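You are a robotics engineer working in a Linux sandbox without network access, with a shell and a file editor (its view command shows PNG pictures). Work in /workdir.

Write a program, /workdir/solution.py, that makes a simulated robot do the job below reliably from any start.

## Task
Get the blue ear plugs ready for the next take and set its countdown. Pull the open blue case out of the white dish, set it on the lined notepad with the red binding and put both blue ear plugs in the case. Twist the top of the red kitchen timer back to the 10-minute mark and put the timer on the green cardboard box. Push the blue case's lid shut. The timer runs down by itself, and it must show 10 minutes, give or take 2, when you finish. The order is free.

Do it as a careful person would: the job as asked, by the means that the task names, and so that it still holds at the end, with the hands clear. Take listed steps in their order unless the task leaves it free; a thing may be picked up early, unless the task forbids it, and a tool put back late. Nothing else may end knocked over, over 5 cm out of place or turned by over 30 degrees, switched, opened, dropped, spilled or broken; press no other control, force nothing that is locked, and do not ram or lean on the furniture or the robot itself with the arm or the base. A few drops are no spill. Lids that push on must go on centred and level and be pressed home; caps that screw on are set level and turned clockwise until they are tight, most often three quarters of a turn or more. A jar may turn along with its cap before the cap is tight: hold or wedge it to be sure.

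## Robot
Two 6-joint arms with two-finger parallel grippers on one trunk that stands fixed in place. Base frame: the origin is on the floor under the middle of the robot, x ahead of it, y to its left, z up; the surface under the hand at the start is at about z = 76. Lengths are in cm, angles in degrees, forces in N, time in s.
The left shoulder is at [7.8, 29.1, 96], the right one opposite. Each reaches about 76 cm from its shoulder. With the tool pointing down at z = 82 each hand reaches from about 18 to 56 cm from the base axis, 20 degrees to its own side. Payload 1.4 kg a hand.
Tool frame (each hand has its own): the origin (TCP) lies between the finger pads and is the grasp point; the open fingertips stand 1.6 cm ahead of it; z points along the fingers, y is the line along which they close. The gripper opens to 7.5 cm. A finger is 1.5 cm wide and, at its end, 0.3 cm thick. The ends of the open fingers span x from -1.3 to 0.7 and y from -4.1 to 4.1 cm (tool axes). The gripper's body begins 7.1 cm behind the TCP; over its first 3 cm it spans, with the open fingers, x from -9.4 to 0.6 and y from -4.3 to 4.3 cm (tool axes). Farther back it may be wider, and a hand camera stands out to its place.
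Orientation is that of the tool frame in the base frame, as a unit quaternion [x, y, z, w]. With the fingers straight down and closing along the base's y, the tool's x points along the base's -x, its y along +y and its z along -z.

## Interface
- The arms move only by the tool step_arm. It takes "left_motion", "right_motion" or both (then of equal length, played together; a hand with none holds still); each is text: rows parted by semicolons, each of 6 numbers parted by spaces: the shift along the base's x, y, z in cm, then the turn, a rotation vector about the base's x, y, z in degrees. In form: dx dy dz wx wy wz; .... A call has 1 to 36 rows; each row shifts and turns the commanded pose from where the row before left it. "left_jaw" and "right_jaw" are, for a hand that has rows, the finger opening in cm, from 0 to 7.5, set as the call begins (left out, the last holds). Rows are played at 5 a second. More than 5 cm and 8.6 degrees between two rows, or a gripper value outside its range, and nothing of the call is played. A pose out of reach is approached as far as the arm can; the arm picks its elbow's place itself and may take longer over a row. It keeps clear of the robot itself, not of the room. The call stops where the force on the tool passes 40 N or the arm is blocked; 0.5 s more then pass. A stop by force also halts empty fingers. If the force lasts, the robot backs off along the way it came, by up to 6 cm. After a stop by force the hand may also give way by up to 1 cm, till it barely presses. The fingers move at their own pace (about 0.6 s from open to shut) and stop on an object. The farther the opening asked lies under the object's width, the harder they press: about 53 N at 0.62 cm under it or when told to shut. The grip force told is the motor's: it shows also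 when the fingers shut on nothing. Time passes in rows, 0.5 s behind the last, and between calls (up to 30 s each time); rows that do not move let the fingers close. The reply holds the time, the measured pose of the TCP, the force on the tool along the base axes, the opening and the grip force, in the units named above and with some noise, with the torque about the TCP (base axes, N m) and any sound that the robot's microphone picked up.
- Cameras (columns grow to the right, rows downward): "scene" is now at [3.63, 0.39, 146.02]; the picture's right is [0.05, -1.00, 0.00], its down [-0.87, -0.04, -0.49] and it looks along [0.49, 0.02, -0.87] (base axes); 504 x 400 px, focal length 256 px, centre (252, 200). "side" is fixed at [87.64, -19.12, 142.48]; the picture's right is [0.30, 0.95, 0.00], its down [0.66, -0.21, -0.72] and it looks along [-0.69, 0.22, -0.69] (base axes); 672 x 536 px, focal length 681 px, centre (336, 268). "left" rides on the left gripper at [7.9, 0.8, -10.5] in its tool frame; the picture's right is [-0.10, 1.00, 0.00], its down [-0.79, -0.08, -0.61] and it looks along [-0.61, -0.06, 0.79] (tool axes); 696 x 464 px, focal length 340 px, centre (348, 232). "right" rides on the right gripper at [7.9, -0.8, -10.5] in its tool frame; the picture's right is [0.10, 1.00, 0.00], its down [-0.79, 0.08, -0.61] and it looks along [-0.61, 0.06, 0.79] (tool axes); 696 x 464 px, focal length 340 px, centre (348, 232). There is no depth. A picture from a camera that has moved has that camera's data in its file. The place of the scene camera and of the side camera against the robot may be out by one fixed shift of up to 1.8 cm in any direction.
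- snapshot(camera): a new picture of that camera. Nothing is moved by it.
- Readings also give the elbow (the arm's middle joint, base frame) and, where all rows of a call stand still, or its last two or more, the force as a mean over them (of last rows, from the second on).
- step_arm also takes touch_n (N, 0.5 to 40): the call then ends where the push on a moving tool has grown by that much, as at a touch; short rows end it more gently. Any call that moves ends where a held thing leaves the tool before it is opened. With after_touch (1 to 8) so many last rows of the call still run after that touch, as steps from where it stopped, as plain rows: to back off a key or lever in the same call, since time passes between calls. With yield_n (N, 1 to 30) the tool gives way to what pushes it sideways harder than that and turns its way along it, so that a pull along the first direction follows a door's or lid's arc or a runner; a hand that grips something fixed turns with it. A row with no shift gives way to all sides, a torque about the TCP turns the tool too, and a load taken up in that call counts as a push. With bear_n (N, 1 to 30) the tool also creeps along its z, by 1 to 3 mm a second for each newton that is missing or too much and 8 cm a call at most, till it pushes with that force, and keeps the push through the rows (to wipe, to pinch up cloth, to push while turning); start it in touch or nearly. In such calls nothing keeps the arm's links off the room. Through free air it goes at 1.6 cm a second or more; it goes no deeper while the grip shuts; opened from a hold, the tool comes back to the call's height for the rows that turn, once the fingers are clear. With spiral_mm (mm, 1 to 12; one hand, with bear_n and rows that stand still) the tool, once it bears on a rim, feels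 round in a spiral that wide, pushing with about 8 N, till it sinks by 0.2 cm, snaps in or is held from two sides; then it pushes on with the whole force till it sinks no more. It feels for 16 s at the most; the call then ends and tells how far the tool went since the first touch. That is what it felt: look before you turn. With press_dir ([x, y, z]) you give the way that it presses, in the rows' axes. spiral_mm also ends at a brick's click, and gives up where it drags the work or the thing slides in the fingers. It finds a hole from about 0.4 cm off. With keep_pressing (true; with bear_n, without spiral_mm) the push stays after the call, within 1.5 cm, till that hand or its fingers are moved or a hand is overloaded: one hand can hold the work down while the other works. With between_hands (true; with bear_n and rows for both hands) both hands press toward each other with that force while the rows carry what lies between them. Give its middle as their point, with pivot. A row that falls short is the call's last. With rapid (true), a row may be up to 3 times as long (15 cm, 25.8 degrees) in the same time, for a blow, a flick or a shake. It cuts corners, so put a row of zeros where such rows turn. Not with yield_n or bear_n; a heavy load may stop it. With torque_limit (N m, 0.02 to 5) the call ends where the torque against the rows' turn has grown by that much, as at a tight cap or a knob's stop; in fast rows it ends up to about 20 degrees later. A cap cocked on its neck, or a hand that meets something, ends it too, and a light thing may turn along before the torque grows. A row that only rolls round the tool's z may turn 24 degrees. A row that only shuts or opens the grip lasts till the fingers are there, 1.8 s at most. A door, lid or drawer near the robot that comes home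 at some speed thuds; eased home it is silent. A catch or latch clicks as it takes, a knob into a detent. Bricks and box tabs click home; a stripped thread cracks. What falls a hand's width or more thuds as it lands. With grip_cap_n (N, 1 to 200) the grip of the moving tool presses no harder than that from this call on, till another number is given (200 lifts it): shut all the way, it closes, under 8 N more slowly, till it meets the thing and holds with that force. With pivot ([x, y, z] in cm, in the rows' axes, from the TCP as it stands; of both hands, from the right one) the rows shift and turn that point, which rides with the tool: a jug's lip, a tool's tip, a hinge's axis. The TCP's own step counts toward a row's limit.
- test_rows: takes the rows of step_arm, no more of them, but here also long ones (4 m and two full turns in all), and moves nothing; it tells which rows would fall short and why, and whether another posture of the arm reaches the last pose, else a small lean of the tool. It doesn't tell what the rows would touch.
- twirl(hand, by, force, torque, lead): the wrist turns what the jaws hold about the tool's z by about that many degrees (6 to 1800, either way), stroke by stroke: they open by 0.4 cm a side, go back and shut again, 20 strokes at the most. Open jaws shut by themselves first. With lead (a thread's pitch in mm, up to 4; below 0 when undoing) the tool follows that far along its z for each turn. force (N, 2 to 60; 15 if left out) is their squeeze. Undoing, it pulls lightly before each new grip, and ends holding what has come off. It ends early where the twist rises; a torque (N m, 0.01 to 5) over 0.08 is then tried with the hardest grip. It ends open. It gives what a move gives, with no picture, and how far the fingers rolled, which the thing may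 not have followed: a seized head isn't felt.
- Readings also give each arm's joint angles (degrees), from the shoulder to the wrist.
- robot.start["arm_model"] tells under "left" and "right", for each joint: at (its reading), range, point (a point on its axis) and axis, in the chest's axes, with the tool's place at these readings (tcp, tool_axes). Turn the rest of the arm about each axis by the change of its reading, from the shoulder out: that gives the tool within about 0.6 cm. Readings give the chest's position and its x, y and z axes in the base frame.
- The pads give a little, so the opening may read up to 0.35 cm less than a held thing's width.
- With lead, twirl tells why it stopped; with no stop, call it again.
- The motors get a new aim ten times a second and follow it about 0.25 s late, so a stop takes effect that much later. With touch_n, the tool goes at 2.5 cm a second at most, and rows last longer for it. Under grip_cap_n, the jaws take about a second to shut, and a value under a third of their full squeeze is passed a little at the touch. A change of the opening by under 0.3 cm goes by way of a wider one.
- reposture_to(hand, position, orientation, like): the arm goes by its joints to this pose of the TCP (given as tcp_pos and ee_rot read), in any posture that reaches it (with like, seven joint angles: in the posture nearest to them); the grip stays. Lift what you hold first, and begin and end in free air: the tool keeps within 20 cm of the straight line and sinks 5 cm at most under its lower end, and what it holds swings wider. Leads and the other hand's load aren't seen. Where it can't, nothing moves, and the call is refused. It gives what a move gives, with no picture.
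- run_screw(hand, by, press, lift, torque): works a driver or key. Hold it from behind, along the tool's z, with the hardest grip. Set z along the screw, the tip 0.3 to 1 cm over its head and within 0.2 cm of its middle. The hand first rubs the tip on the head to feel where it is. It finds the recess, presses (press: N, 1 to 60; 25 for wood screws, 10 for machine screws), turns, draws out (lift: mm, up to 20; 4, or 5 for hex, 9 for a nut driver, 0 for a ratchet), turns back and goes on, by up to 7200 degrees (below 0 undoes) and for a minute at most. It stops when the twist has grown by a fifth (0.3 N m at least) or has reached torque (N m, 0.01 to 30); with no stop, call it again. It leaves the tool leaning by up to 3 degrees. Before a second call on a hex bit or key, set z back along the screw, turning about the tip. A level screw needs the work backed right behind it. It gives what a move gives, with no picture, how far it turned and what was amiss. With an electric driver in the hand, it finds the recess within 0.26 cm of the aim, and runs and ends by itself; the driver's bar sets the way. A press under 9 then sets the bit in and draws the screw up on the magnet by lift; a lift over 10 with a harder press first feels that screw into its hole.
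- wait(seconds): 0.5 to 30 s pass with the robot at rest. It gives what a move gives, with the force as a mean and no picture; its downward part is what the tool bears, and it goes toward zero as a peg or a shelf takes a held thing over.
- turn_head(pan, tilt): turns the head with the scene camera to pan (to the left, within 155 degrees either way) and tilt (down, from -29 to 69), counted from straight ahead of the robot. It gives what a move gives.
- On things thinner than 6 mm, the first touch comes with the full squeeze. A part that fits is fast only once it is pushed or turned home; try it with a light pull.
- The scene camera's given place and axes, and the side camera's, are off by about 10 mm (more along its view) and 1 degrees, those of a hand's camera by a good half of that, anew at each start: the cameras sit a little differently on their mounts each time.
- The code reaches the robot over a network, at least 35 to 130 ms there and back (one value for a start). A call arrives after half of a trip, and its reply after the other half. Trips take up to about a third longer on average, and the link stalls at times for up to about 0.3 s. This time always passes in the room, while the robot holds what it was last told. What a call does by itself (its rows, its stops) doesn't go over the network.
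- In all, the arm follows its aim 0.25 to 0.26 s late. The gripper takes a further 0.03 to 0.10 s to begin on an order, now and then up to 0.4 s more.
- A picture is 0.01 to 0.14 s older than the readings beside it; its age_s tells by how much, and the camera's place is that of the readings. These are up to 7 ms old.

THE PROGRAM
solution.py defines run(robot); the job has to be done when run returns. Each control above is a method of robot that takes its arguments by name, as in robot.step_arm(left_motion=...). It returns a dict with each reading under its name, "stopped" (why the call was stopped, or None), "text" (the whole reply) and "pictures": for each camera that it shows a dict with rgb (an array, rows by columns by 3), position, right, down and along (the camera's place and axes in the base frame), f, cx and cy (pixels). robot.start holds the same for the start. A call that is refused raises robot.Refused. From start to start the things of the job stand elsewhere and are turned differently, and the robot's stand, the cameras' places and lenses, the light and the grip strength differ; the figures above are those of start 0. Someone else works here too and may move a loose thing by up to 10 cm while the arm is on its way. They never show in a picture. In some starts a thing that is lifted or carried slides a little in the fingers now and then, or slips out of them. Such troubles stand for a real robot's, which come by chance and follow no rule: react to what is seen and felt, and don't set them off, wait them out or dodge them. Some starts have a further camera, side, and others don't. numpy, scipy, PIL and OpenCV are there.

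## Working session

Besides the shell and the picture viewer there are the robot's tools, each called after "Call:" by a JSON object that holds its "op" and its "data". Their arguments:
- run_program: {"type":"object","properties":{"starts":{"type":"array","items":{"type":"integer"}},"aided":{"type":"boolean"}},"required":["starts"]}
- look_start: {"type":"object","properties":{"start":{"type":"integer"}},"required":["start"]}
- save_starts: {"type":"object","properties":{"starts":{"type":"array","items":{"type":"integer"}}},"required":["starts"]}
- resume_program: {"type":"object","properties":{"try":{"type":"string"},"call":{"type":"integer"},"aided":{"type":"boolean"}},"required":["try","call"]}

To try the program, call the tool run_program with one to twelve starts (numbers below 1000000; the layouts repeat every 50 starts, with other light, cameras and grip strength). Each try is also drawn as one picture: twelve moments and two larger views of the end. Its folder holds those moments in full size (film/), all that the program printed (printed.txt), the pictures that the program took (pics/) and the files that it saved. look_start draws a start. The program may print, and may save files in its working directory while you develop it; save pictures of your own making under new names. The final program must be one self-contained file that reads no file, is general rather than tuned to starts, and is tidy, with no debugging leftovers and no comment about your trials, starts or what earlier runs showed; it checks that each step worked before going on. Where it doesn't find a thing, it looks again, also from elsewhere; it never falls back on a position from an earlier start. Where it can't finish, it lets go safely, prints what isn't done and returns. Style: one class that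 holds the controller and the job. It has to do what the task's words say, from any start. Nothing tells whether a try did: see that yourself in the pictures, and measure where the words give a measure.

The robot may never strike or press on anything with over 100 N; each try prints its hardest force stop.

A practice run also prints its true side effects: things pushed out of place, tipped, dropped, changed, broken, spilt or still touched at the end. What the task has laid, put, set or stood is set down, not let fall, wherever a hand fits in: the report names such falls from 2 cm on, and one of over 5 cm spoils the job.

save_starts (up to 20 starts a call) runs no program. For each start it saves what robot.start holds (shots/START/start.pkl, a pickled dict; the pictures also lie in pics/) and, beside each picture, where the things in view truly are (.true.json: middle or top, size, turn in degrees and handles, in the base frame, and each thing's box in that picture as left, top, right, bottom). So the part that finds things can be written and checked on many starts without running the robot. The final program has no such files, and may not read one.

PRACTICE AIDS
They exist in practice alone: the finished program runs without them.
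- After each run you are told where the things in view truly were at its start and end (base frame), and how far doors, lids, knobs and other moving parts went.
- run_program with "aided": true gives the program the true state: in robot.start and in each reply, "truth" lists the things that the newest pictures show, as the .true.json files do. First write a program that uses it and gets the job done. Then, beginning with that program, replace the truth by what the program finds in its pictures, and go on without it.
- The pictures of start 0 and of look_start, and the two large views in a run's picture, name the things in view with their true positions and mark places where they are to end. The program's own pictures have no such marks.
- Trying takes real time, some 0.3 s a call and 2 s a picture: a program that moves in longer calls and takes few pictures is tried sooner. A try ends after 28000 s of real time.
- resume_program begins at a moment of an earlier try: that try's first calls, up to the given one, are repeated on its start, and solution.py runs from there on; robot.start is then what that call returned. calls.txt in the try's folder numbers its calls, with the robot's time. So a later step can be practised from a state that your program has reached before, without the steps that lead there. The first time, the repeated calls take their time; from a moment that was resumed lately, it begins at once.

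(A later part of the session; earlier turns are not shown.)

```bash
cd /workdir && sed -n 1,420p solution.py
```

```text
"""Pack the blue ear plugs into their case on the notepad and set the kitchen timer.

Lengths are in cm and angles in degrees. Things are found by their colour and
located by fitting their outlines. Every picture also refines, in one Kalman
filter, how the arms and cameras truly lie against their readings.
"""
from collections import Counter
from itertools import product
from types import SimpleNamespace

import cv2
import numpy as np
from scipy.ndimage import gaussian_filter1d, map_coordinates
from scipy.spatial import ConvexHull
from scipy.spatial.transform import Rotation

HANDS = ('left', 'right')
TABLE = 76.0
UP = np.array([0.0, 0.0, 1.0])
WIDE = 7.5
TIP = 1.6
FINGERTIP = np.array([-0.16, 0.0, TIP])

PAD_HEIGHT, BOX_HEIGHT, DISH_FLOOR = 0.68, 2.6, 0.8
CASE_RADIUS, CASE_HEIGHT, LID_TOP = 1.91, 1.61, 2.08
TIMER_RADIUS, TIMER_HEIGHT = 3.11, 6.3


# ---------------------------------------------------------------- geometry

def turn(vector):
    """Rotation matrix of a rotation vector."""
    return cv2.Rodrigues(np.radians(np.asarray(vector, float)))[0]


def turn_between(first, second):
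    """Rotation vector that takes one orientation to another."""
    return Rotation.from_matrix(second @ first.T).as_rotvec(degrees=True)


def heading(yaw):
    return np.array([np.cos(np.radians(yaw)), np.sin(np.radians(yaw)), 0.0])


def yaw_of(vector):
    return np.degrees(np.arctan2(vector[1], vector[0]))


def wrap(angle, period=360.0):
    return (angle + period / 2) % period - period / 2


def apart(first, second):
    """Distance between two places, seen from above."""
    return np.hypot(first[0] - second[0], first[1] - second[1])


def tool_axes(yaw, lean=0.0, roll=0.0):
    """Fingers down, the camera looking along yaw, the fingertips tipped forward by lean and sideways by roll."""
    return turn(UP * yaw) @ turn([roll, 0, 0]) @ turn([0, -lean, 0]) @ np.diag([-1.0, 1.0, -1.0])


def tool_at(spot, axes, point=FINGERTIP):
    """The tool pose that puts a point of the tool on a spot."""
    return spot - axes @ point, axes


def raised(pose, height):
    return pose[0] + height * UP, pose[1]


def hover(pose, height):
    """A tool pose drawn back to this height, half upward and half along the fingers."""
    way = UP - pose[1][:, 2]
    return pose[0] + way * height / way[2], pose[1]


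def block(xs, ys, zs):
    return np.array([[x, y, z] for x in xs for y in ys for z in zs], float)


def lathe(profile, sides=36):
    """Corners of a round body with these (radius, height) pairs."""
    ring = np.array([heading(a) for a in np.arange(sides) * 360 / sides])
    return np.vstack([radius * ring + height * UP for radius, height in profile])


def solid(corners):
    """The planes that bound a convex body."""
    return np.unique(ConvexHull(corners).equations.round(4), axis=0)


def clearance(planes, points):
    return (points @ planes[:, :3].T + planes[:, 3]).max(1).min()


def cheapest(options, cost, surcharge, limit=np.inf):
    """The option with the least cost plus surcharge, and that sum. Surcharges are reckoned only where needed."""
    best = None
    for option in sorted(options, key=lambda option: cost(*option)):
        if cost(*option) >= limit:
            break
        total = cost(*option) + surcharge(*option)
        if total < limit:
            best, limit = option, total
    return best, limit


def robust_fit(misfit, first, mean, information, scales, weight=1.0):
    """Gauss-Newton with a prior and a narrowing Cauchy loss: the values and their information."""
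    values = np.array(first, float)
    for scale in scales:
        errors = misfit(values)
        slopes = np.array([misfit(values + step) - errors for step in np.eye(len(values)) * 2e-3]) / 2e-3
        weighted = slopes * weight / (scale ** 2 + errors ** 2)
        total = information + weighted @ slopes.T
        values -= np.linalg.solve(total, information @ (values - mean) + weighted @ errors)
    return values, total


# ---------------------------------------------------------------- arms

JOINTS = [0, 1, 3, 4, 5, 6]
MID_POSTURE = np.array([30.0, 40.0, 75.0, 60.0, 90.0, 0.0])
# An arm's errors: joint offsets, joint gains, shift and tilt of its foot, and the joints' present play.
PLAY = np.array([0.15, 0.15, 0.15, 0.2, 0.2, 0.2])
ARM_SPREAD = np.r_[[1.5] * 6, [0.7, 1.5, 1.5, 1.5, 1.0, 0.3], [0.9] * 3, [0.7] * 2, PLAY]


def forward(arm, joints, errors=None):
    """Tool place and axes, and the joints' points and axes; with errors, where they truly are."""
    axes, shift = np.eye(3), np.zeros(3)
    if errors is not None:
        joints = joints + errors[:6] + errors[6:12] * (joints - MID_POSTURE) / 100 + errors[17:]
        axes = turn([errors[15], errors[16], 0.0])
        shift = arm.points[0] - axes @ arm.points[0] + errors[12:15]
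    points, directions = [], []
    for axis, point, angle in zip(arm.axes, arm.points, joints - arm.at):
        points.append(axes @ point + shift)
        directions.append(axes @ axis)
        axes = axes @ turn(axis * angle)
        shift = points[-1] - axes @ point
    return axes @ arm.tcp + shift, axes @ arm.tool, np.array(points), np.array(directions)


def inverse(arm, place, axes, near=MID_POSTURE, errors=None):
    """Joint angles for a tool pose, heedless of their ranges; None if the arm is too short."""
    joints = np.array(near, float)
    for _ in range(30):
        at, at_axes, points, directions = forward(arm, joints, errors)
        miss = np.r_[place - at, 20 * np.radians(turn_between(at_axes, axes))]
        if np.linalg.norm(miss) < 0.005:
            return joints
        slopes = np.vstack([np.cross(directions, at - points).T, 20 * directions.T])
        step = np.degrees(np.linalg.solve(slopes.T @ slopes + 0.05 * np.eye(6), slopes.T @ miss))
        joints += step * min(1.0, 25 / np.abs(step).max())
    return None


def leeway(arm, joints):
    """How far the joints are from the ends of their ranges and the elbow from being stretched."""
    return min((joints - arm.ranges[:, 0]).min() - 1.5, (arm.ranges[:, 1] - joints).min() - 1.5, (joints[2] - 22) / 3)


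def gripper_parts(gap):
    """The fingers and the gripper's body as convex pieces in the tool frame."""
    sections = [block([0.52, -0.85], [0, 0.3], [TIP]), block([0.6, -4.6], [0, 0.75], [-1.2]),
                block([0.6, -9.4], [0, 2.4], [-4.8]), block([0.6, -9.4], [0, 2.5], [-7.1])]
    parts = [(np.vstack(pair) + [0, gap / 2, 0]) * [1, side, 1]
             for side in (1, -1) for pair in zip(sections, sections[1:])]
    return parts + [block([0.6, -9.4], [-4.6, 4.6], [-6.2, -10.5])]


def gripper_points(gap):
    """Points all over the fingers, the gripper's body and its camera."""
    blends = [np.linspace([1, 0], [0, 1], count) for count in (9, 4, 3)]
    filled = [np.einsum('ia,jb,kc,abcd->ijkd', *blends, part.reshape(2, 2, 2, 3)).reshape(-1, 3)
              for part in gripper_parts(gap)]
    return np.vstack(filled + [lathe([(1.4, 2.6), (2.7, 1.3), (3.0, -0.5)], 10) + [7.9, 0.0, -10.5]])


# ---------------------------------------------------------------- shapes
# A thing's pose is x, y, z, yaw and a bend: the case's lid angle or a plug's tilt.

CASE_BODY = [lathe([(1.86, 0.0), (CASE_RADIUS, 0.15), (CASE_RADIUS, CASE_HEIGHT)]),
             block([1.8, 2.33], [-0.62, 0.62], [1.42, 1.8])]
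HINGE = np.array([2.08, 0.0, CASE_HEIGHT])
LID = [lathe([(1.89, 1.54), (1.89, 1.98), (1.79, LID_TOP)]), block([-1.9, -2.32], [-0.44, 0.44], [1.51, 1.86])]
PLUG = [lathe(profile, 14)[:, [2, 0, 1]] for profile in (
    [(0.13, 1.28), (0.32, 1.08), (0.45, 0.83), (0.49, 0.6)], [(0.24, 0.6), (0.47, 0.28), (0.59, -0.09)],
    [(0.27, -0.09), (0.29, -1.27)])]
PLUG_SPOTS = block(np.linspace(-1, 1, 9), [0], [0.56])
BINDING = block([-5.35, 5.35], [6.22, 7.45], [0.72])
SHEET = block([-5.25, 5.25], [-7.4, 6.22], [PAD_HEIGHT])
NOTEPAD = np.vstack([BINDING, SHEET, SHEET - UP])
BOX = block([-3.0, 3.0], [-4.5, 4.5], [0.0, BOX_HEIGHT])
PAGE_SPOTS = block(np.linspace(-4, 4, 5), [4.5, 3.0, 1.0], [PAD_HEIGHT])
BOX_SPOTS = block(np.linspace(-2.6, 2.6, 4), np.linspace(-4.1, 4.1, 6), [0.4, 2.2])
DISH = lathe([(2.4, 0.0), (5.55, 2.25)])
TIMER_CAP = lathe([(TIMER_RADIUS, 5.21), (TIMER_RADIUS, 5.32), (2.82, 5.92), (2.03, TIMER_HEIGHT)])
TIMER_BODY = lathe([(TIMER_RADIUS, height) for height in (0.0, 2.0, 4.0, TIMER_HEIGHT)], 20)
TABLE_TOP = np.array([[0.0, 0.0, 1.0, -TABLE]])
ROBOT_BODY = [solid(block([-15, 16.7], [-45, 45], [70, 86.2]))] + [
    solid(lathe([(6.7, 80), (6.7, 100)], 12) + [6, y, 0]) for y in (30, -30)]


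def case_parts(lid_angle):
    swing = turn([0, lid_angle, 0])
    return CASE_BODY + [(part - HINGE) @ swing.T + HINGE for part in LID]


def plug_parts(tilt):
    tip = turn([0, -tilt, 0])
    return [part @ tip.T + 0.56 * UP for part in PLUG]


def toppled(part, tilt):
    """A part of the timer when that has tipped over on its rim."""
    tip, middle = turn([0, -tilt, 0]), TIMER_HEIGHT / 2
    return [(part - middle * UP) @ tip.T + tip[2] @ [TIMER_RADIUS, 0, middle] * UP]


def kind(colour, parts, yaws=(0,), bends=(0.0,), bend_spread=0.01, bulk=None, fits=1, roundness=0.0):
    """A kind of thing: parts are those that show its colour, bulk is all that takes up room.

    It is fitted from so many of its best yaws and bends, and accepted only with an outline at least that round.
    """
    return SimpleNamespace(colour=colour, parts=parts, bulk=bulk or parts, yaws=yaws, bends=bends,
                           bend_spread=bend_spread, fits=fits, roundness=roundness)


KINDS = {
    'box': kind('green', lambda _: [BOX], range(0, 180, 15)),
    'timer': kind('red', lambda _: [TIMER_CAP], bulk=lambda _: [TIMER_BODY]),
    'fallen timer': kind('red', lambda tilt: toppled(TIMER_CAP, tilt), range(0, 360, 45), (75.0,), 20.0,
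                         bulk=lambda tilt: toppled(TIMER_BODY, tilt), fits=8, roundness=0.65),
    'dish': kind('white', lambda _: [DISH]),
    'case': kind('blue', case_parts, range(0, 360, 20), range(120, -1, -15), 8.0, fits=3),
    'notepad': kind('red', lambda _: [BINDING], range(0, 360, 15), bulk=lambda _: [NOTEPAD]),
    'plug': kind('blue', plug_parts, range(0, 360, 20), (-4.0,), 8.0, fits=3),
}


def placed(parts, pose):
    spin = turn(UP * pose[3])
    return [part @ spin.T + pose[:3] for part in parts]


def shape(name, pose):
    return placed(KINDS[name].parts(pose[4]), pose)


def bulk(name, pose):
    return placed(KINDS[name].bulk(pose[4]), pose)


def within(pose, spot):
    """A spot in the frame of a thing."""
    return (spot[:3] - pose[:3]) @ turn(UP * pose[3])


def on_lid(case, angle, point):
    """Where a point of the shut lid is when the lid stands at this angle."""
    return placed([HINGE + turn([0, angle, 0]) @ (point - HINGE)], case)[0]


# ---------------------------------------------------------------- pictures

CONTRAST = {'blue': [-1, 0, 1], 'red': [1, -1, 0], 'green': [-1, 1, 0], 'white': [0, 0, 1]}


def open_picture(picture):
    """A picture with its camera and its colour masks."""
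    rgb = cv2.GaussianBlur(picture['rgb'].astype(np.float32), (0, 0), 0.7)
    hue, saturation, value = np.moveaxis(cv2.cvtColor(rgb, cv2.COLOR_RGB2HSV), -1, 0)
    masks = {'blue': (hue > 195) & (hue < 250) & (saturation > 0.33) & (value * saturation > 14),
             'red': ((hue < 15) | (hue > 340)) & (saturation > 0.42) & (value > 35),
             'green': (hue > 115) & (hue < 180) & (saturation > 0.25) & (value > 18),
             'white': (saturation < 0.24) & (value > min(1.4 * np.median(value[:200]), 200))}
    axes = Rotation.from_matrix(np.array([picture['right'], picture['down'], picture['along']]).T)
    return SimpleNamespace(rgb=rgb, masks=masks, hidden=np.zeros(hue.shape, np.uint8), blobs={}, variants=[],
                           place=np.array(picture['position'], float), axes=axes.as_matrix(),
                           focal=picture['f'], centre=np.array([picture['cx'], picture['cy']]) - 0.5)


def project(view, points):
    seen = (points - view.place) @ view.axes
    return view.focal * seen[..., :2] / np.maximum(seen[..., 2:], 0.5) + view.centre


def on_level(view, pixel, height):
    """Where the ray of a pixel meets this height."""
    ray = view.axes @ np.r_[(pixel - view.centre) / view.focal, 1.0]
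    return view.place + ray * (height - view.place[2]) / min(ray[2], -1e-3)


def sample(image, pixels):
    return map_coordinates(image, [pixels[..., 1], pixels[..., 0]], output=float, order=1, mode='nearest')


def in_sight(view, pixels):
    """Which pixels lie in the picture and aren't covered by the robot."""
    inside = (pixels > 3).all(-1) & (pixels < np.array(view.hidden.shape[::-1]) - 4).all(-1)
    return inside & (sample(view.hidden, pixels) < 0.5)


def paint(view, image, parts):
    for part in parts:
        if ((part - view.place) @ view.axes[:, 2]).max() > 1:
            cv2.fillConvexPoly(image, cv2.convexHull(np.round(project(view, part)).astype(np.int32)), 1)
    return image


def make_blob(edge, area, middle):
    return SimpleNamespace(area=area, middle=middle, length=len(edge), whole=edge, edge=edge[::len(edge) // 130 + 1])


def blobs(view, colour):
    """Patches of a colour, each with its area, its middle and the sharp points of its edge."""
    if colour not in view.blobs:
        mask = cv2.morphologyEx(view.masks[colour].astype(np.uint8), cv2.MORPH_CLOSE, np.ones((3, 3), np.uint8))
        contrast = view.rgb @ np.float32(CONTRAST[colour])
        steps = np.arange(-3.5, 3.6, 0.25)
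        view.blobs[colour] = []
        for contour in cv2.findContours(mask, cv2.RETR_EXTERNAL, cv2.CHAIN_APPROX_NONE)[0]:
            moments = cv2.moments(contour)
            if moments['m00'] < 2:
                continue
            line = gaussian_filter1d(contour[:, 0].astype(float), 1.2, axis=0, mode='wrap')
            outward = (np.roll(line, -1, 0) - np.roll(line, 1, 0))[:, ::-1] * [-1, 1]
            outward /= np.linalg.norm(outward, axis=1, keepdims=True) + 1e-9
            profile = sample(contrast, line[:, None] + outward[:, None] * steps[:, None])
            fall = -4 * gaussian_filter1d(profile, 2, axis=1, order=1, mode='nearest')
            offset = steps[fall.argmax(1)]
            edge = line + outward * offset[:, None]
            edge = edge[(abs(offset) < 3) & (fall.max(1) > 3) & in_sight(view, edge)]
            middle = np.array([moments['m10'], moments['m01']]) / moments['m00']
            view.blobs[colour].append(make_blob(edge, moments['m00'] + len(line) / 2, middle))
    return view.blobs[colour]


def outside(pixels, corners):
    """Signed distance of points from the convex hull of some corners."""
    hull = corners[cv2.convexHull(corners.astype(np.float32), returnPoints=False)[:, 0]]
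    normals = (np.concatenate([hull[1:], hull[:1]]) - hull)[:, ::-1] * [1, -1]
    normals /= np.hypot(*normals.T)[:, None] + 1e-12
    return (pixels @ normals.T - (normals * hull).sum(1)).max(1)


def off_outline(view, pixels, parts):
    return np.min([outside(pixels, project(view, part)) for part in parts], axis=0)


def silhouette(view, parts):
    """Area, middle and girth of the hull of a shape in the picture."""
    hull = cv2.convexHull(project(view, np.vstack(parts)).astype(np.float32))
    moments = cv2.moments(hull)
    area = max(moments['m00'], 1e-6)
    return area, np.array([moments['m10'], moments['m01']]) / area, cv2.arcLength(hull, True)


def fit_blob(view, name, blob, level, known=None):
    """The pose in which a thing that stands at this level explains a blob best, or None."""
    model = KINDS[name]
    bend = model.bends[0] if known is None else known[4]
    middle = np.vstack(model.parts(bend)).mean(0)
    spot = on_level(view, blob.middle, level + middle[2])
    guesses = [np.r_[spot - turn(UP * yaw) @ middle, yaw, bend] for yaw in model.yaws]
    if not (5 < spot[0] < 85 and abs(spot[1]) < 55):
        guesses = []
    if name == 'notepad':
        guesses = [pose for pose in guesses if colour_share(view, 'white', PAGE_SPOTS, pose) > 0.5]
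    tracked = known is not None and off_outline(view, blob.middle[None], shape(name, known))[0] < 15
    if tracked:
        guesses += [np.r_[known[:4], other] for other in model.bends if abs(other - bend) > 8] + [known]
    if blob.length < 7 or not guesses or not 0.15 < blob.area / silhouette(view, shape(name, guesses[-1]))[0] < 1.7:
        return None

    def misfit(pose):
        return off_outline(view, blob.edge, shape(name, pose))

    guesses.sort(key=lambda pose: np.mean(abs(misfit(pose))))
    guesses = guesses[:model.fits] + [known] * int(tracked and model.fits > 1)
    seen = (guesses[0][:3] - view.place) @ view.axes
    slack = np.linalg.norm([0.25] + [(place + axes @ seen - guesses[0][:3])[2] for place, axes in view.variants])
    information = np.diag(np.array([5, 5, slack, 60, model.bend_spread]) ** -2.0)
    fits = [robust_fit(misfit, pose, np.r_[pose[:2], level, pose[3:]], information, (6, 4, 2.5, 1.5, 1, 1),
                       20 / len(blob.edge))[0] for pose in guesses]
    pose = min(fits, key=lambda fit: np.mean(np.minimum(abs(misfit(fit)), 3)) + abs(fit[4] - bend) / 600)
    if name == 'notepad':
        flipped = np.r_[placed([BINDING.mean(0) * [2, 2, 0]], pose)[0], pose[3] + 180, pose[4]]
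        pose = max(pose, flipped, key=lambda side: page_contrast(view, side))
        if page_contrast(view, pose) < 0.45:
            return None
    area, _, girth = silhouette(view, shape(name, pose))
    share = np.mean(abs(misfit(pose)) < 1.2 + girth / 400)
    fit = SimpleNamespace(name=name, pose=pose, blob=blob, cover=share * blob.length / girth, moved=False)
    likely = abs(pose[2] - level) < 1 + 3 * slack and 4 * np.pi * area > model.roundness * girth ** 2
    return fit if likely and share > 0.62 and fit.cover > 0.35 else None


def colour_share(view, colour, spots, pose):
    """The share of some spots of a thing, as far as they are in sight, that show a colour."""
    pixels = project(view, placed([spots], pose)[0])
    pixels = pixels[in_sight(view, pixels)]
    return sample(view.masks[colour], pixels).mean() if len(pixels) > 3 else 0.0


def page_contrast(view, pose):
    """The share of the page's long edges along which it is brighter than the table beside it."""
    inner, outer = (project(view, placed([block([-x, x], np.linspace(-5, 5.5, 8), [PAD_HEIGHT])], pose)[0])
                    for x in (4.2, 6.6))
    brighter = sample(view.rgb[..., 0], inner) > 1.2 * sample(view.rgb[..., 0], outer)
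    seen = in_sight(view, inner) & in_sight(view, outer)
    return (brighter & seen).sum() / (seen.sum() + 2)


def paper_edge(view, pose):
    """Points of white edges that lie near the outline of the notepad's page."""
    edge = np.vstack([np.zeros((0, 2))] + [blob.edge for blob in blobs(view, 'white') if blob.area > 200])
```

```bash
cd /workdir && sed -n 420,920p solution.py
```

```text
    edge = np.vstack([np.zeros((0, 2))] + [blob.edge for blob in blobs(view, 'white') if blob.area > 200])
    sheet = placed([SHEET], pose)
    return edge[abs(off_outline(view, edge, sheet)) < 2 + silhouette(view, sheet)[2] / 70]


def without_bays(blob):
    """A blob without the hollow parts of its edge, which it may owe to a thing in front of it."""
    return make_blob(blob.whole[outside(blob.whole, blob.whole) > -1 - blob.length / 300], blob.area, blob.middle)


def sighting(view, name, level, known=None):
    """The best fit of a thing in a picture, or None. Where it was, it is also found if its blob is split or merged."""
    patches = blobs(view, KINDS[name].colour)
    fits = [fit_blob(view, name, blob, level, known) for blob in patches]
    if name == 'box' and not any(fits):
        fits = [fit_blob(view, name, without_bays(blob), level, known) for blob in patches if blob.length > 30]
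    if patches and known is not None and not any(fits):
        parts, edge = shape(name, known), np.vstack([blob.whole for blob in patches])
        area, middle, girth = silhouette(view, parts)
        near = edge[abs(off_outline(view, edge, parts)) < girth / 35]
        if len(near) > 100:
            fit = fit_blob(view, name, make_blob(near, area, middle), level, known)
            return fit if fit and fit.cover > 0.5 else None
    return max(filter(None, fits), key=lambda fit: fit.cover, default=None)


def timer_any_way(view):
    """The timer standing on the table or on the box, or fallen over, whichever fits a picture best; or None."""
    ways = [('timer', TABLE), ('timer', TABLE + BOX_HEIGHT), ('fallen timer', TABLE)]
    fits = [fit_blob(view, name, blob, level) for blob in blobs(view, 'red') for name, level in ways]
    return max(filter(None, fits), key=lambda fit: fit.cover + 0.12 * (fit.name == 'timer'), default=None)


def blue_specks(view):
    """Places on the table that show as small blue dots, the clearest first."""
    blue = view.rgb @ np.float32(CONTRAST['blue']) / (view.rgb.mean(2) + 20)
    peak = cv2.morphologyEx(cv2.GaussianBlur(blue, (0, 0), 0.8), cv2.MORPH_TOPHAT, np.ones((9, 9), np.uint8))
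    tops = (peak == cv2.dilate(peak, np.ones((11, 11), np.uint8))) & (peak > 0.26) & (blue > 0.12) & (view.hidden == 0)
    spots = [on_level(view, pixel[::-1], TABLE + 0.6) for pixel in np.argwhere(tops)[np.argsort(-peak[tops])]]
    return [spot - 0.6 * UP for spot in spots if 15 < spot[0] < 65 and abs(spot[1]) < 42]


def edge_directions(image, faint):
    """The direction of the slope at each pixel, with and without its sign; it counts less where it is faint."""
    slope = np.dot(np.dstack(np.gradient(image)), [1, 1j])
    strength, angle = abs(slope) / (abs(slope) + faint), np.angle(slope)
    return strength * np.array([np.cos(angle), np.sin(angle), np.cos(2 * angle), np.sin(2 * angle)])


def plugs_in_case(view, case):
    """Where plugs lie in the open case, in its own frame. Blue on blue, they show only by their edges."""
    steps = np.arange(-60, 61) / 20
    grid = block(steps, steps, [0.68])
    radius = np.hypot(*np.meshgrid(steps, steps))
    pixels = project(view, placed([grid], case)[0])
    inside = (radius < 2) & (off_outline(view, pixels, placed(CASE_BODY, case)) < -3).reshape(radius.shape)
    red, blue = (sample(view.rgb[..., channel], pixels).reshape(radius.shape) for channel in (0, 2))
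    edges = inside * edge_directions(np.log(red + 0.1 * np.median(blue[radius < 1]) + 1), 0.15)
    yaws, shadows, patterns, found = range(0, 360, 9), [], [], []
    for yaw in yaws:
        shadow = np.zeros((65, 65), np.uint8)
        for part in shape('plug', np.array([0, 0, 0, yaw, 0])):
            cv2.fillConvexPoly(shadow, cv2.convexHull(np.int32(part[:, 1::-1] * 320 + 512)), 255, cv2.LINE_AA, 4)
        pattern = edge_directions(cv2.GaussianBlur(shadow / 255, (0, 0), 0.6), 10)
        patterns.append(pattern / np.hypot(*pattern[:2]).sum())
        shadows.append(cv2.dilate(shadow, np.ones((7, 7), np.uint8)))
    for _ in range(2):
        match = (radius < 1.25) * [sum(map(cv2.filter2D, edges, [-1] * 4, pattern)) for pattern in patterns]
        best, row, column = np.unravel_index(match.argmax(), match.shape)
        if match.max() > 0.33:
            found.append(np.array([steps[row], steps[column], 0.0, yaws[best]]))
            edges[:, row - 32:row + 33, column - 32:column + 33] *= shadows[best] < 128
    return found


def locate_camera(view, gap):
    """Where a hand camera truly sits in the tool frame, from the outline of the open fingers."""
    corners = np.array([[0.615, 1.97, -4.2], [0.593, 0.746, -1.22], [0.506, 0.306, TIP],
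                        [0.506, 0.035, TIP], [-0.845, 0.035, TIP], [-3.65, 0.035, -2.5]]) + [0, gap / 2, 0]
    stretches = [(a + (b - a) * k, b - a) for a, b, count in zip(corners, corners[1:], (16, 10, 2, 6, 20))
                 for k in (np.arange(count) + 0.5) / count * 0.8 + 0.1]
    points, along = np.array(stretches).transpose(1, 0, 2)
    points, along = np.vstack([points, points * [1, -1, 1]]), np.vstack([along, along * [-1, 1, -1]])
    outward = (project(view, points + 0.01 * along) - project(view, points))[:, ::-1] * [-1, 1]
    outward /= np.linalg.norm(outward, axis=1, keepdims=True)
    seen = (points - view.place) @ view.axes

    def pixels(shift, spin=np.eye(3)):
        moved = (seen - shift) @ spin
        return view.focal * moved[..., :2] / moved[..., 2:] + view.centre

    grey = view.rgb[..., :2].mean(2)
    slope = np.dstack(np.gradient(cv2.GaussianBlur(np.log(np.minimum(grey, 130) + 10), (0, 0), 2.5))[::-1])
    shifts = block(np.arange(-1.6, 1.61, 0.1), np.arange(-1.6, 1.61, 0.1), np.arange(-3.6, 3.61, 0.3))
    spots = np.clip(np.round(pixels(shifts[:, None])).astype(int), 0, np.array(grey.shape[::-1]) - 1)
    scores = np.clip((slope[spots[..., 1], spots[..., 0]] * outward).sum(2), -0.06, 0.06).mean(1)
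    mount = np.r_[shifts[scores.argmax()], 0, 0, 0]
    for reach in (6, 3, 2):
        steps = np.arange(-reach, reach + 0.01, 0.125)
        guess = pixels(mount[:3], turn(mount[3:]))
        profile = sample(grey, guess[:, None] + outward[:, None] * steps[:, None])
        rise = 8 * gaussian_filter1d(profile, 5, axis=1, order=1, mode='nearest')
        edge = guess + outward * steps[rise.argmax(1)][:, None]
        mount = robust_fit(lambda m: ((pixels(m[:3], turn(m[3:])) - edge) * outward).sum(1), mount, np.zeros(6),
                           np.diag([0.1] * 3 + [5.0] * 3), (2, 1, 0.5, 0.5), rise.max(1) > 1.5)[0]
    return view.place + view.axes @ mount[:3], view.axes @ turn(mount[3:])


# ---------------------------------------------------------------- the timer's scale

STROKES = ['16 36 45 41 30 10 01 05 16', '05 26 20 00 40', '05 16 36 45 44 01 00 40',
           '05 16 36 45 44 23 42 41 30 10 01', '30 36 02 42', '46 06 03 14 34 43 41 30 10 01']
SCALE_YAWS, SCALE_HEIGHTS = np.arange(0, 360, 0.5), np.arange(3.82, 5.16, 0.025)


def printed_scale():
    """The ink of the dial's band, unrolled: a tick for each minute and a number for each ten."""
    ink = np.zeros((4 * len(SCALE_HEIGHTS), 4 * len(SCALE_YAWS)), np.float32)

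    def stroke(points, width):
        pixels = (np.array(points) - [-30, SCALE_HEIGHTS[0]]) * [8, 160] + 1.5
        cv2.polylines(ink, [np.round(pixels).astype(np.int32)], False, 1.0, width)

    for minute in range(-5, 56):
        stroke([(6 * minute, 3.7), (6 * minute, 4.3 if minute % 5 else 4.45)], 4 if minute % 5 else 6)
    for minute in range(0, 60, 10):
        for place, digit in enumerate(str(minute)):
            left = 6 * minute + 7.6 * (place - len(str(minute)) / 2) + 1.2
            stroke([(left + 1.3 * int(x), 4.6 + 0.075 * int(y)) for x, y in STROKES[int(digit)].split()], 10)
    ink = cv2.resize(ink, None, fx=0.25, fy=0.25, interpolation=cv2.INTER_AREA)
    return cv2.GaussianBlur(np.roll(ink, -60, axis=1), (0, 0), 1.7)


def read_dial(view, pose):
    """The yaw of the index mark, the minutes that it is past a number, and how well each of the six fits."""
    outward = np.array([heading(yaw) for yaw in SCALE_YAWS])
    sight = (view.place - pose[:3] - TIMER_RADIUS * outward) * [1, 1, 0]
    facing = (sight * outward).sum(1) / np.linalg.norm(sight, axis=1)

    def unrolled(heights):
        pixels = project(view, pose[:3] + (TIMER_RADIUS + 0.02) * outward + heights[:, None, None] * UP)
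        return sample(view.rgb[..., 0], pixels), sample(view.rgb[..., 1], pixels), in_sight(view, pixels).all(0)

    red, green, seen = unrolled(np.linspace(2.7, 3.3, 7))
    redness = np.median((red - green) / (red + 20), axis=0)
    ridge = gaussian_filter1d(redness, 2, mode='wrap') - np.maximum(np.roll(redness, 14), np.roll(redness, -14))
    ridge *= seen & (facing > 0.15)
    reading = SimpleNamespace(mark=SCALE_YAWS[ridge.argmax()] if ridge.max() > 0.13 else None, past=None)
    if reading.mark is None or facing[ridge.argmax()] < 0.45:
        return reading

    band, _, seen = unrolled(SCALE_HEIGHTS)
    weight = np.clip(2 * facing - 0.5, 0, 1) * seen
    paper = cv2.blur(cv2.morphologyEx(band, cv2.MORPH_CLOSE, np.ones((1, 37), np.uint8)), (9, 1))
    dark, ink = 1 - band / (paper + 1), printed_scale()
    wavy_dark = (dark - (dark @ weight)[:, None] / weight.sum()) * weight
    wavy_ink = ink - ink.mean(1, keepdims=True)
    match = np.fft.irfft(np.fft.rfft(wavy_dark) * np.fft.rfft(wavy_ink).conj()).sum(0)
    match /= np.sqrt((wavy_dark ** 2).sum() * (wavy_ink ** 2).sum() * weight.mean())
    if match.max() < 0.5:
        return reading

    reading.past = (reading.mark - SCALE_YAWS[match.argmax()]) / 6 % 10
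    reading.tens = np.zeros(6)
    for ahead in (-1, 0, 1, 2):
        column = int(round(2 * (reading.mark - 6 * reading.past + 60 * ahead))) % len(SCALE_YAWS)
        patch = np.roll(dark, 20 - column, axis=1)[26:, :41].astype(np.float32)
        for tens in range(6):
            number = np.roll(ink, 16 - 120 * (tens + ahead), axis=1)[30:51, :33]
            likeness = cv2.matchTemplate(patch, number, cv2.TM_CCOEFF_NORMED).max()
            reading.tens[tens] += weight[column] * max(likeness, 0) ** 2
    return reading


# ---------------------------------------------------------------- the controller and the job

PARKED = np.array([-33.0, -10.0, 105.0, 69.0, 90.0, -65.0])
DRAWN_IN = np.array([24.0, -14.0, 112.0, 66.0, 90.0, 12.0])
SURVEYING = np.array([29.0, 6.0, 95.0, 60.0, 97.0, 20.0])
FRICTION = np.array([0.15, 0.66, 0.28, 0.2, 0.16, 0.25])
STIFFNESS = np.array([115.0, 115.0, 115.0, 30.0, 20.0, 20.0])
CREEP = np.array([0.15, 0.13, 0.25, 0.3, 0.15, 0.12])
SCENE_SPREAD = np.array([1.2, 1.2, 1.8, 0.8, 0.8, 0.8])
# Where the left hand searches from (x, y, yaw, lean); the right one mirrors it.
LOOKOUTS = [(24, 16, -30, 0), (24, 22, 25, 0), (38, 14, -15, 10), (24, 16, -85, 0)]
PLUG_JAW, RELEASE_JAW, CASE_JAW = 2.6, 1.3, 5.4
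RELEASE_HEIGHT = 1.8
TIMER_WIDTHS, TIMER_WEIGHT = (5.6, 6.6), 1.4
CARRY_HEIGHT = BOX_HEIGHT + 1.9
MOST_TRIES = 9


class EarPlugJob:
    """Drives the robot through the job. A step that can't be finished raises RuntimeError."""

    def __init__(self, robot):
        self.robot = robot
        self.reply = robot.start
        self.troubles = (RuntimeError, ValueError, robot.Refused)
        self.tries = Counter()
        self.arms = {hand: self.describe_arm(hand) for hand in HANDS}
        spreads = dict(left=ARM_SPREAD, right=ARM_SPREAD, scene=SCENE_SPREAD, **{name: np.ones(6) for name in KINDS})
        ends = np.cumsum([len(spread) for spread in spreads.values()])
        self.slots = {name: np.arange(end - len(spreads[name]), end) for name, end in zip(spreads, ends)}
        self.state = np.zeros(ends[-1])
        self.doubt = np.diag(np.concatenate(list(spreads.values())) ** 2)
        self.levels = {name: TABLE for name in KINDS} | {'case': TABLE + DISH_FLOOR}
        self.known = set()
        self.fresh = set()
        self.load = None
        self.loose_plugs = []
        self.packed_plugs = []
        self.plugs_laid = self.plugs_in = 0
        self.latched = False
        self.ringing_time = self.mark = None
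        self.dial_read = False
        self.timer_stands = True

    def describe_arm(self, hand):
        model = self.reply['arm_model'][hand]
        chest = np.array(self.reply['chest position'])
        at, ranges, points, axes = (np.array(model[key], float)[JOINTS] for key in ('at', 'range', 'point', 'axis'))
        arm = SimpleNamespace(at=at, ranges=ranges, points=points + chest, tcp=model['tcp'] + chest,
                              axes=axes / np.linalg.norm(axes, axis=1, keepdims=True),
                              tool=Rotation.from_matrix(np.transpose(model['tool_axes'])).as_matrix())
        arm.joints = arm.aim = self.joints(hand, arm)
        arm.sag, arm.jaw, arm.barred = np.zeros(6), None, []
        return arm

    # ------------------------------------------------------------ moving

    def reading(self, hand):
        return np.array(self.reply[hand + '_tcp_pos']), Rotation.from_quat(self.reply[hand + '_ee_rot']).as_matrix()

    def joints(self, hand, arm):
        """The joint angles, made finer by the reading of the tool's pose."""
        return inverse(arm, *self.reading(hand), np.array(self.reply[hand + '_joint angles'])[JOINTS])

    def gap(self, hand):
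        return self.reply[hand + '_finger_gap']

    def errors(self, hand):
        return self.state[self.slots[hand]]

    def tool(self, hand):
        """Where the tool truly is: its place and its axes."""
        return forward(self.arms[hand], self.arms[hand].joints, self.errors(hand))[:2]

    def posture(self, hand, place, axes):
        """Joint angles that truly bring the tool to a pose, or None if it is out of reach."""
        joints = inverse(self.arms[hand], place, axes, errors=self.errors(hand))
        return None if joints is None or leeway(self.arms[hand], wrap(joints)) < 0 else wrap(joints)

    def take(self, reply):
        """Keep a reply's readings. The play of a joint that has moved is no longer known."""
        self.reply = reply
        for hand, arm in self.arms.items():
            before, arm.joints = arm.joints, self.joints(hand, arm)
            kept = np.ones(len(self.state))
            play = self.slots[hand][-6:]
            kept[play] = np.exp(-np.sqrt(abs(arm.joints - before) / 40))
            self.state *= kept
            self.doubt *= np.outer(kept, kept)
            self.doubt[play, play] += (1 - kept[play] ** 2) * PLAY ** 2

    def drive(self, routes, jaw=None, pace=4.5, rest=0, **options):
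        """Lead the hands through lists of joint angles in one call; True if they went all the way."""
        paths = {}
        for hand, route in routes.items():
            arm = self.arms[hand]
            path = [arm.aim]
            for joints in route:
                poses = [forward(arm, between)[:2] for between in np.linspace(path[-1], joints, 9)]
                rows = max(max(np.linalg.norm(b[0] - a[0]) / pace, np.linalg.norm(turn_between(a[1], b[1])) / 8)
                           for a, b in zip(poses, poses[1:]))
                path.extend(np.linspace(path[-1], joints, int(8 * rows) + 2)[1:])
            paths[hand] = path
        length = max(max(map(len, paths.values())) + rest, 2)
        paths = {hand: path + path[-1:] * (length - len(path)) for hand, path in paths.items()}
        return all(self.play({hand: path[first:first + 37] for hand, path in paths.items()}, jaw, options)
                   for first in range(0, length - 1, 36))

    def play(self, paths, jaw, options):
        call = dict(options)
        for hand, path in paths.items():
            poses = [forward(self.arms[hand], joints)[:2] for joints in path]
            rows = [np.r_[b[0] - a[0], turn_between(a[1], b[1])] for a, b in zip(poses, poses[1:])]
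            call[hand + '_motion'] = '; '.join(' '.join(f'{value:.4f}' for value in row) for row in rows)
            if jaw not in (None, self.arms[hand].jaw):
                call[hand + '_jaw'] = self.arms[hand].jaw = float(jaw)
                call.setdefault('grip_cap_n', 200)
        self.take(self.robot.step_arm(**call))
        whole = not self.reply['stopped'] and 'out of reach' not in self.reply['text']
        for hand, path in paths.items():
            self.arms[hand].aim = path[-1] if whole else self.aim_after_stop(hand, path)
        return whole

    def aim_after_stop(self, hand, path):
        arm = self.arms[hand]
        line = np.vstack([np.linspace(a, b, 12) for a, b in zip(path, path[1:])])
        place, axes = self.reading(hand)
        poses = [forward(arm, joints)[:2] for joints in line]
        misses = [np.hypot(np.linalg.norm(p - place), np.linalg.norm(turn_between(a, axes)) / 8) for p, a in poses]
        return line[np.argmin(misses)] if min(misses) < 1.0 else arm.joints

    def route(self, hand, poses):
        route = [self.posture(hand, *pose) for pose in poses]
        if any(joints is None for joints in route):
            raise self.blocked(hand, poses[-1], 'it cannot reach that far')
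        return route

    def blocked(self, hand, pose, reason):
        """Keep later plans away from a pose that the hand did not get to."""
        self.arms[hand].barred.append(pose)
        return RuntimeError(f'the {hand} hand did not get there: {reason}')

    def go(self, hand, *poses, push=0.0, **options):
        """Move the tool through poses, aiming past them by what friction, sag and a push downward hold back."""
        arm, route = self.arms[hand], self.route(hand, poses)
        route[-1] += arm.sag + FRICTION * np.tanh((route[-1] - ([arm.joints] + route)[-2]) / CREEP)
        for joints in route:
            place, _, points, directions = forward(arm, joints)
            joints -= push * np.cross(directions, place - points)[:, 2] / STIFFNESS
        if not self.drive({hand: np.clip(route, *(arm.ranges + [0.5, -0.5]).T)}, **options):
            raise self.blocked(hand, self.tool(hand), self.reply['stopped'] or 'it fell short')

    def withdraw(self, hand, height):
        """Draw the fingers back from a thing, as far as the arm can."""
        poses = [hover(self.tool(hand), share * height) for share in (0.25, 0.5, 0.75, 1.0)]
        self.go(hand, *[pose for pose in poses if self.posture(hand, *pose) is not None] or poses, pace=2)

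    def settle(self, hand, pose, tolerance=0.12, tries=4):
        """Close in on a nearby pose."""
        arm, (place, axes) = self.arms[hand], pose
        for _ in range(tries):
            self.go(hand, (place, axes), pace=1.0)
            now, now_axes = self.tool(hand)
            if np.linalg.norm(now - place) > 1.0:
                raise self.blocked(hand, pose, 'something is in its way')
            arm.sag = np.clip(arm.sag + 0.2 * (self.posture(hand, place, axes) - arm.joints), -0.6, 0.6)
            if (abs(now - place) < tolerance).all():
                break
            axes = turn(0.3 * turn_between(now_axes, axes)) @ now_axes

    def grip(self, hand, jaw, force=200):
        """Work the fingers, with the arm aimed at where it is so that it doesn't creep on; gives their gap."""
        self.drive({hand: [self.arms[hand].joints + self.arms[hand].sag]})
        self.drive({hand: []}, jaw, grip_cap_n=force)
        return self.gap(hand)

    # ------------------------------------------------------------ seeing

    def pose(self, name):
        return self.state[self.slots[name][:5]]

    def calibrate_camera(self, hand):
        """Find how a hand's camera sits against its fingers, which have to be open."""
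        view = open_picture(self.robot.snapshot(camera=hand)['pictures'][hand])
        place, axes = self.reading(hand)
        view.place, view.axes = (view.place - place) @ axes, axes.T @ view.axes
        self.arms[hand].mount = locate_camera(view, self.gap(hand))

    def camera_pose(self, view, errors):
        if view.camera == 'scene':
            return view.told[0] + errors[:3], turn(errors[3:]) @ view.told[1]
        arm = self.arms[view.camera]
        place, axes = forward(arm, view.joints, errors)[:2]
        return place + axes @ arm.mount[0], axes @ arm.mount[1]

    def put_camera(self, view):
        """Give a picture its camera's most likely pose, and the variants of it that span the doubt."""
        slot = self.slots[view.camera]
        steps = np.linalg.cholesky(self.doubt[np.ix_(slot, slot)]).T
        view.variants = [self.camera_pose(view, self.state[slot] + step) for step in steps]
        view.place, view.axes = self.camera_pose(view, self.state[slot])

    def picture(self, camera):
        """A new picture, with the camera where it truly is and the robot with its load masked out."""
        view = open_picture(self.robot.snapshot(camera=camera)['pictures'][camera])
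        view.camera, view.told = camera, (view.place, view.axes)
        view.joints = self.arms[camera].joints if camera in HANDS else None
        self.put_camera(view)
        ball = lathe([(2.5, -4.0), (4.6, 0.0), (2.5, 4.0)], 8)
        for hand, arm in self.arms.items():
            place, axes, points, _ = forward(arm, arm.joints, self.errors(hand))
            parts = gripper_parts(self.gap(hand))
            if hand != camera:
                paint(view, view.hidden, [np.vstack([ball + a, ball + b]) for a, b in zip(points, points[1:])
                                          if min((np.array([a, b]) - view.place) @ view.axes[:, 2]) > 5])
                parts.append(block([0, 10], [-2.5, 2.5], [-9.5, -13.5]))
            if self.load and self.load.hand == hand:
                parts += self.load.parts
            paint(view, view.hidden, [part @ axes.T + place for part in parts])
        if camera in HANDS and view.place[0] < 16.5:
            paint(view, view.hidden, [block([view.place[0], 17], view.place[1] + np.array([-12, 12]), [83])])
        view.hidden = cv2.dilate(view.hidden, np.ones((7, 7), np.uint8))
        return view

    def look(self, camera, needed=None):
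        """Take a picture and learn from it. Where several things seem to have moved, it is the camera that is out."""
        view, slot = self.picture(camera), self.slots[camera]
        absent = 'timer' if 'fallen timer' in self.known else 'fallen timer'
        names = [name for name in KINDS if name not in ('plug', absent, self.load and self.load.name)]
        before = self.state.copy(), self.doubt.copy(), self.known.copy()
        if self.study(view, names) > 1:
            self.state, self.doubt, self.known = before
            self.doubt[slot, slot] += (ARM_SPREAD if camera in HANDS else SCENE_SPREAD) ** 2 / 2
            self.put_camera(view)
            self.study(view, sorted(names, key=lambda name: name in view.found and not view.found[name].moved))
        self.fresh.update(view.found)
        self.note_plugs(view)
        if needed and needed not in view.found:
            raise RuntimeError(f'the {needed} is not to be seen where it was')
        return view

    def study(self, view, names):
        """Find things in a picture; gives how many have moved.

        A poor fit far from where a thing has just been seen is passed over, and a far view of the case is too vague
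        to learn from.
        """
        view.found = {}
        for name in names:
            fit = sighting(view, name, self.levels[name], self.pose(name) if name in self.known else None)
            if fit and (fit.cover > 0.6 or name not in self.fresh or apart(fit.pose, self.pose(name)) < 12):
                view.found[name] = fit
                if name != 'case' or fit.blob.length > 130:
                    self.learn(view, fit)
                elif name not in self.known or apart(fit.pose, self.pose(name)) > 3:
                    self.renew(name, fit.pose, 0.3)
        return sum(fit.moved for fit in view.found.values())

    def note_plugs(self, view):
        """Add the loose plugs in a picture to those seen before. The scene camera only hints at where they lie."""
        def loose(pixel):
            return 'case' not in self.known or off_outline(view, pixel[None], shape('case', self.pose('case')))[0] > 2

        view.plugs, hints = [], []
        if view.camera == 'scene':
            hints = [np.r_[spot, 0, 0] for spot in blue_specks(view) if loose(project(view, spot))]
        else:
            fits = [fit_blob(view, 'plug', blob, self.ground(on_level(view, blob.middle, TABLE + 1)))
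                    for blob in blobs(view, 'blue') if loose(blob.middle)]
            view.plugs = [fit.pose for fit in fits if fit and fit.pose[0] < 68]
        others, self.loose_plugs = self.loose_plugs + hints, list(view.plugs)
        for other in others:
            if all(apart(other, plug) > 2.5 for plug in self.loose_plugs):
                self.loose_plugs.append(other)

    def ground(self, spot):
        """The height of what lies under a spot."""
        for name, half, height in (('box', (3, 4.5), BOX_HEIGHT), ('notepad', (5.3, 7.4), PAD_HEIGHT),
                                   ('dish', (3.5, 3.5), DISH_FLOOR)):
            if name in self.known and (abs(within(self.pose(name), spot)[:2]) < half).all():
                return TABLE + height
        return TABLE

    def renew(self, name, pose, height_spread=0.05):
        """Forget where a thing was and start again from this pose."""
        slot = self.slots[name]
        self.state[slot] = np.r_[pose[:2], self.levels[name], pose[3:], 0.0]
        self.doubt[slot, :] = self.doubt[:, slot] = 0.0
        self.doubt[slot, slot] = np.array([5, 5, height_spread, 60, 3 * KINDS[name].bend_spread, 0.4]) ** 2
        self.known.add(name)

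    def learn(self, view, fit):
        """Kalman update from one outline. A thing that is too far from where it was has been moved."""
        slot = self.slots[fit.name]
        both = np.r_[self.slots[view.camera], slot]
        paper = paper_edge(view, fit.pose) if fit.name == 'notepad' else np.zeros((0, 2))

        def misfit(values):
            view.place, view.axes = self.camera_pose(view, values[:-6])
            errors = off_outline(view, fit.blob.edge, shape(fit.name, values[-6:-1])) - values[-1]
            return np.r_[errors, off_outline(view, paper, placed([SHEET], values[-6:-1]))] if len(paper) else errors

        if fit.name not in self.known:
            self.renew(fit.name, fit.pose)
        self.state[slot[5]] = self.doubt[slot[5], :] = self.doubt[:, slot[5]] = 0.0
        self.doubt[slot, slot] += np.array([0.02, 0.02, 0.0, 0.3, KINDS[fit.name].bend_spread / 4, 0.4]) ** 2
        for _ in range(2):
            mean, information = self.state[both], np.linalg.inv(self.doubt[np.ix_(both, both)])
            first = np.r_[mean[:-6], fit.pose, 0.0]
            first[-3] = mean[-3] + wrap(first[-3] - mean[-3], 180 if fit.name == 'box' else 360)
            weight = min(fit.blob.length / 6, 15 if len(paper) == 0 else 25) / (len(fit.blob.edge) + len(paper))
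            values, total = robust_fit(misfit, first, mean, information, (2, 1, 0.7, 0.7), weight)
            surprise = ((values - mean) @ information @ (values - mean) +
                        weight * np.log((0.5 + misfit(values) ** 2) / (0.5 + misfit(first) ** 2)).sum())
            if surprise < 25:
                break
            fit.moved = True
            self.renew(fit.name, fit.pose, 0.5)
        gain = self.doubt[:, both] @ information
        self.state += gain @ (values - mean)
        self.doubt += gain @ (np.linalg.inv(total) - self.doubt[np.ix_(both, both)]) @ gain.T
        self.put_camera(view)

    # ------------------------------------------------------------ planning

    def bearing(self, hand, spot):
        return yaw_of(spot[:3] - self.arms[hand].points[0])
```

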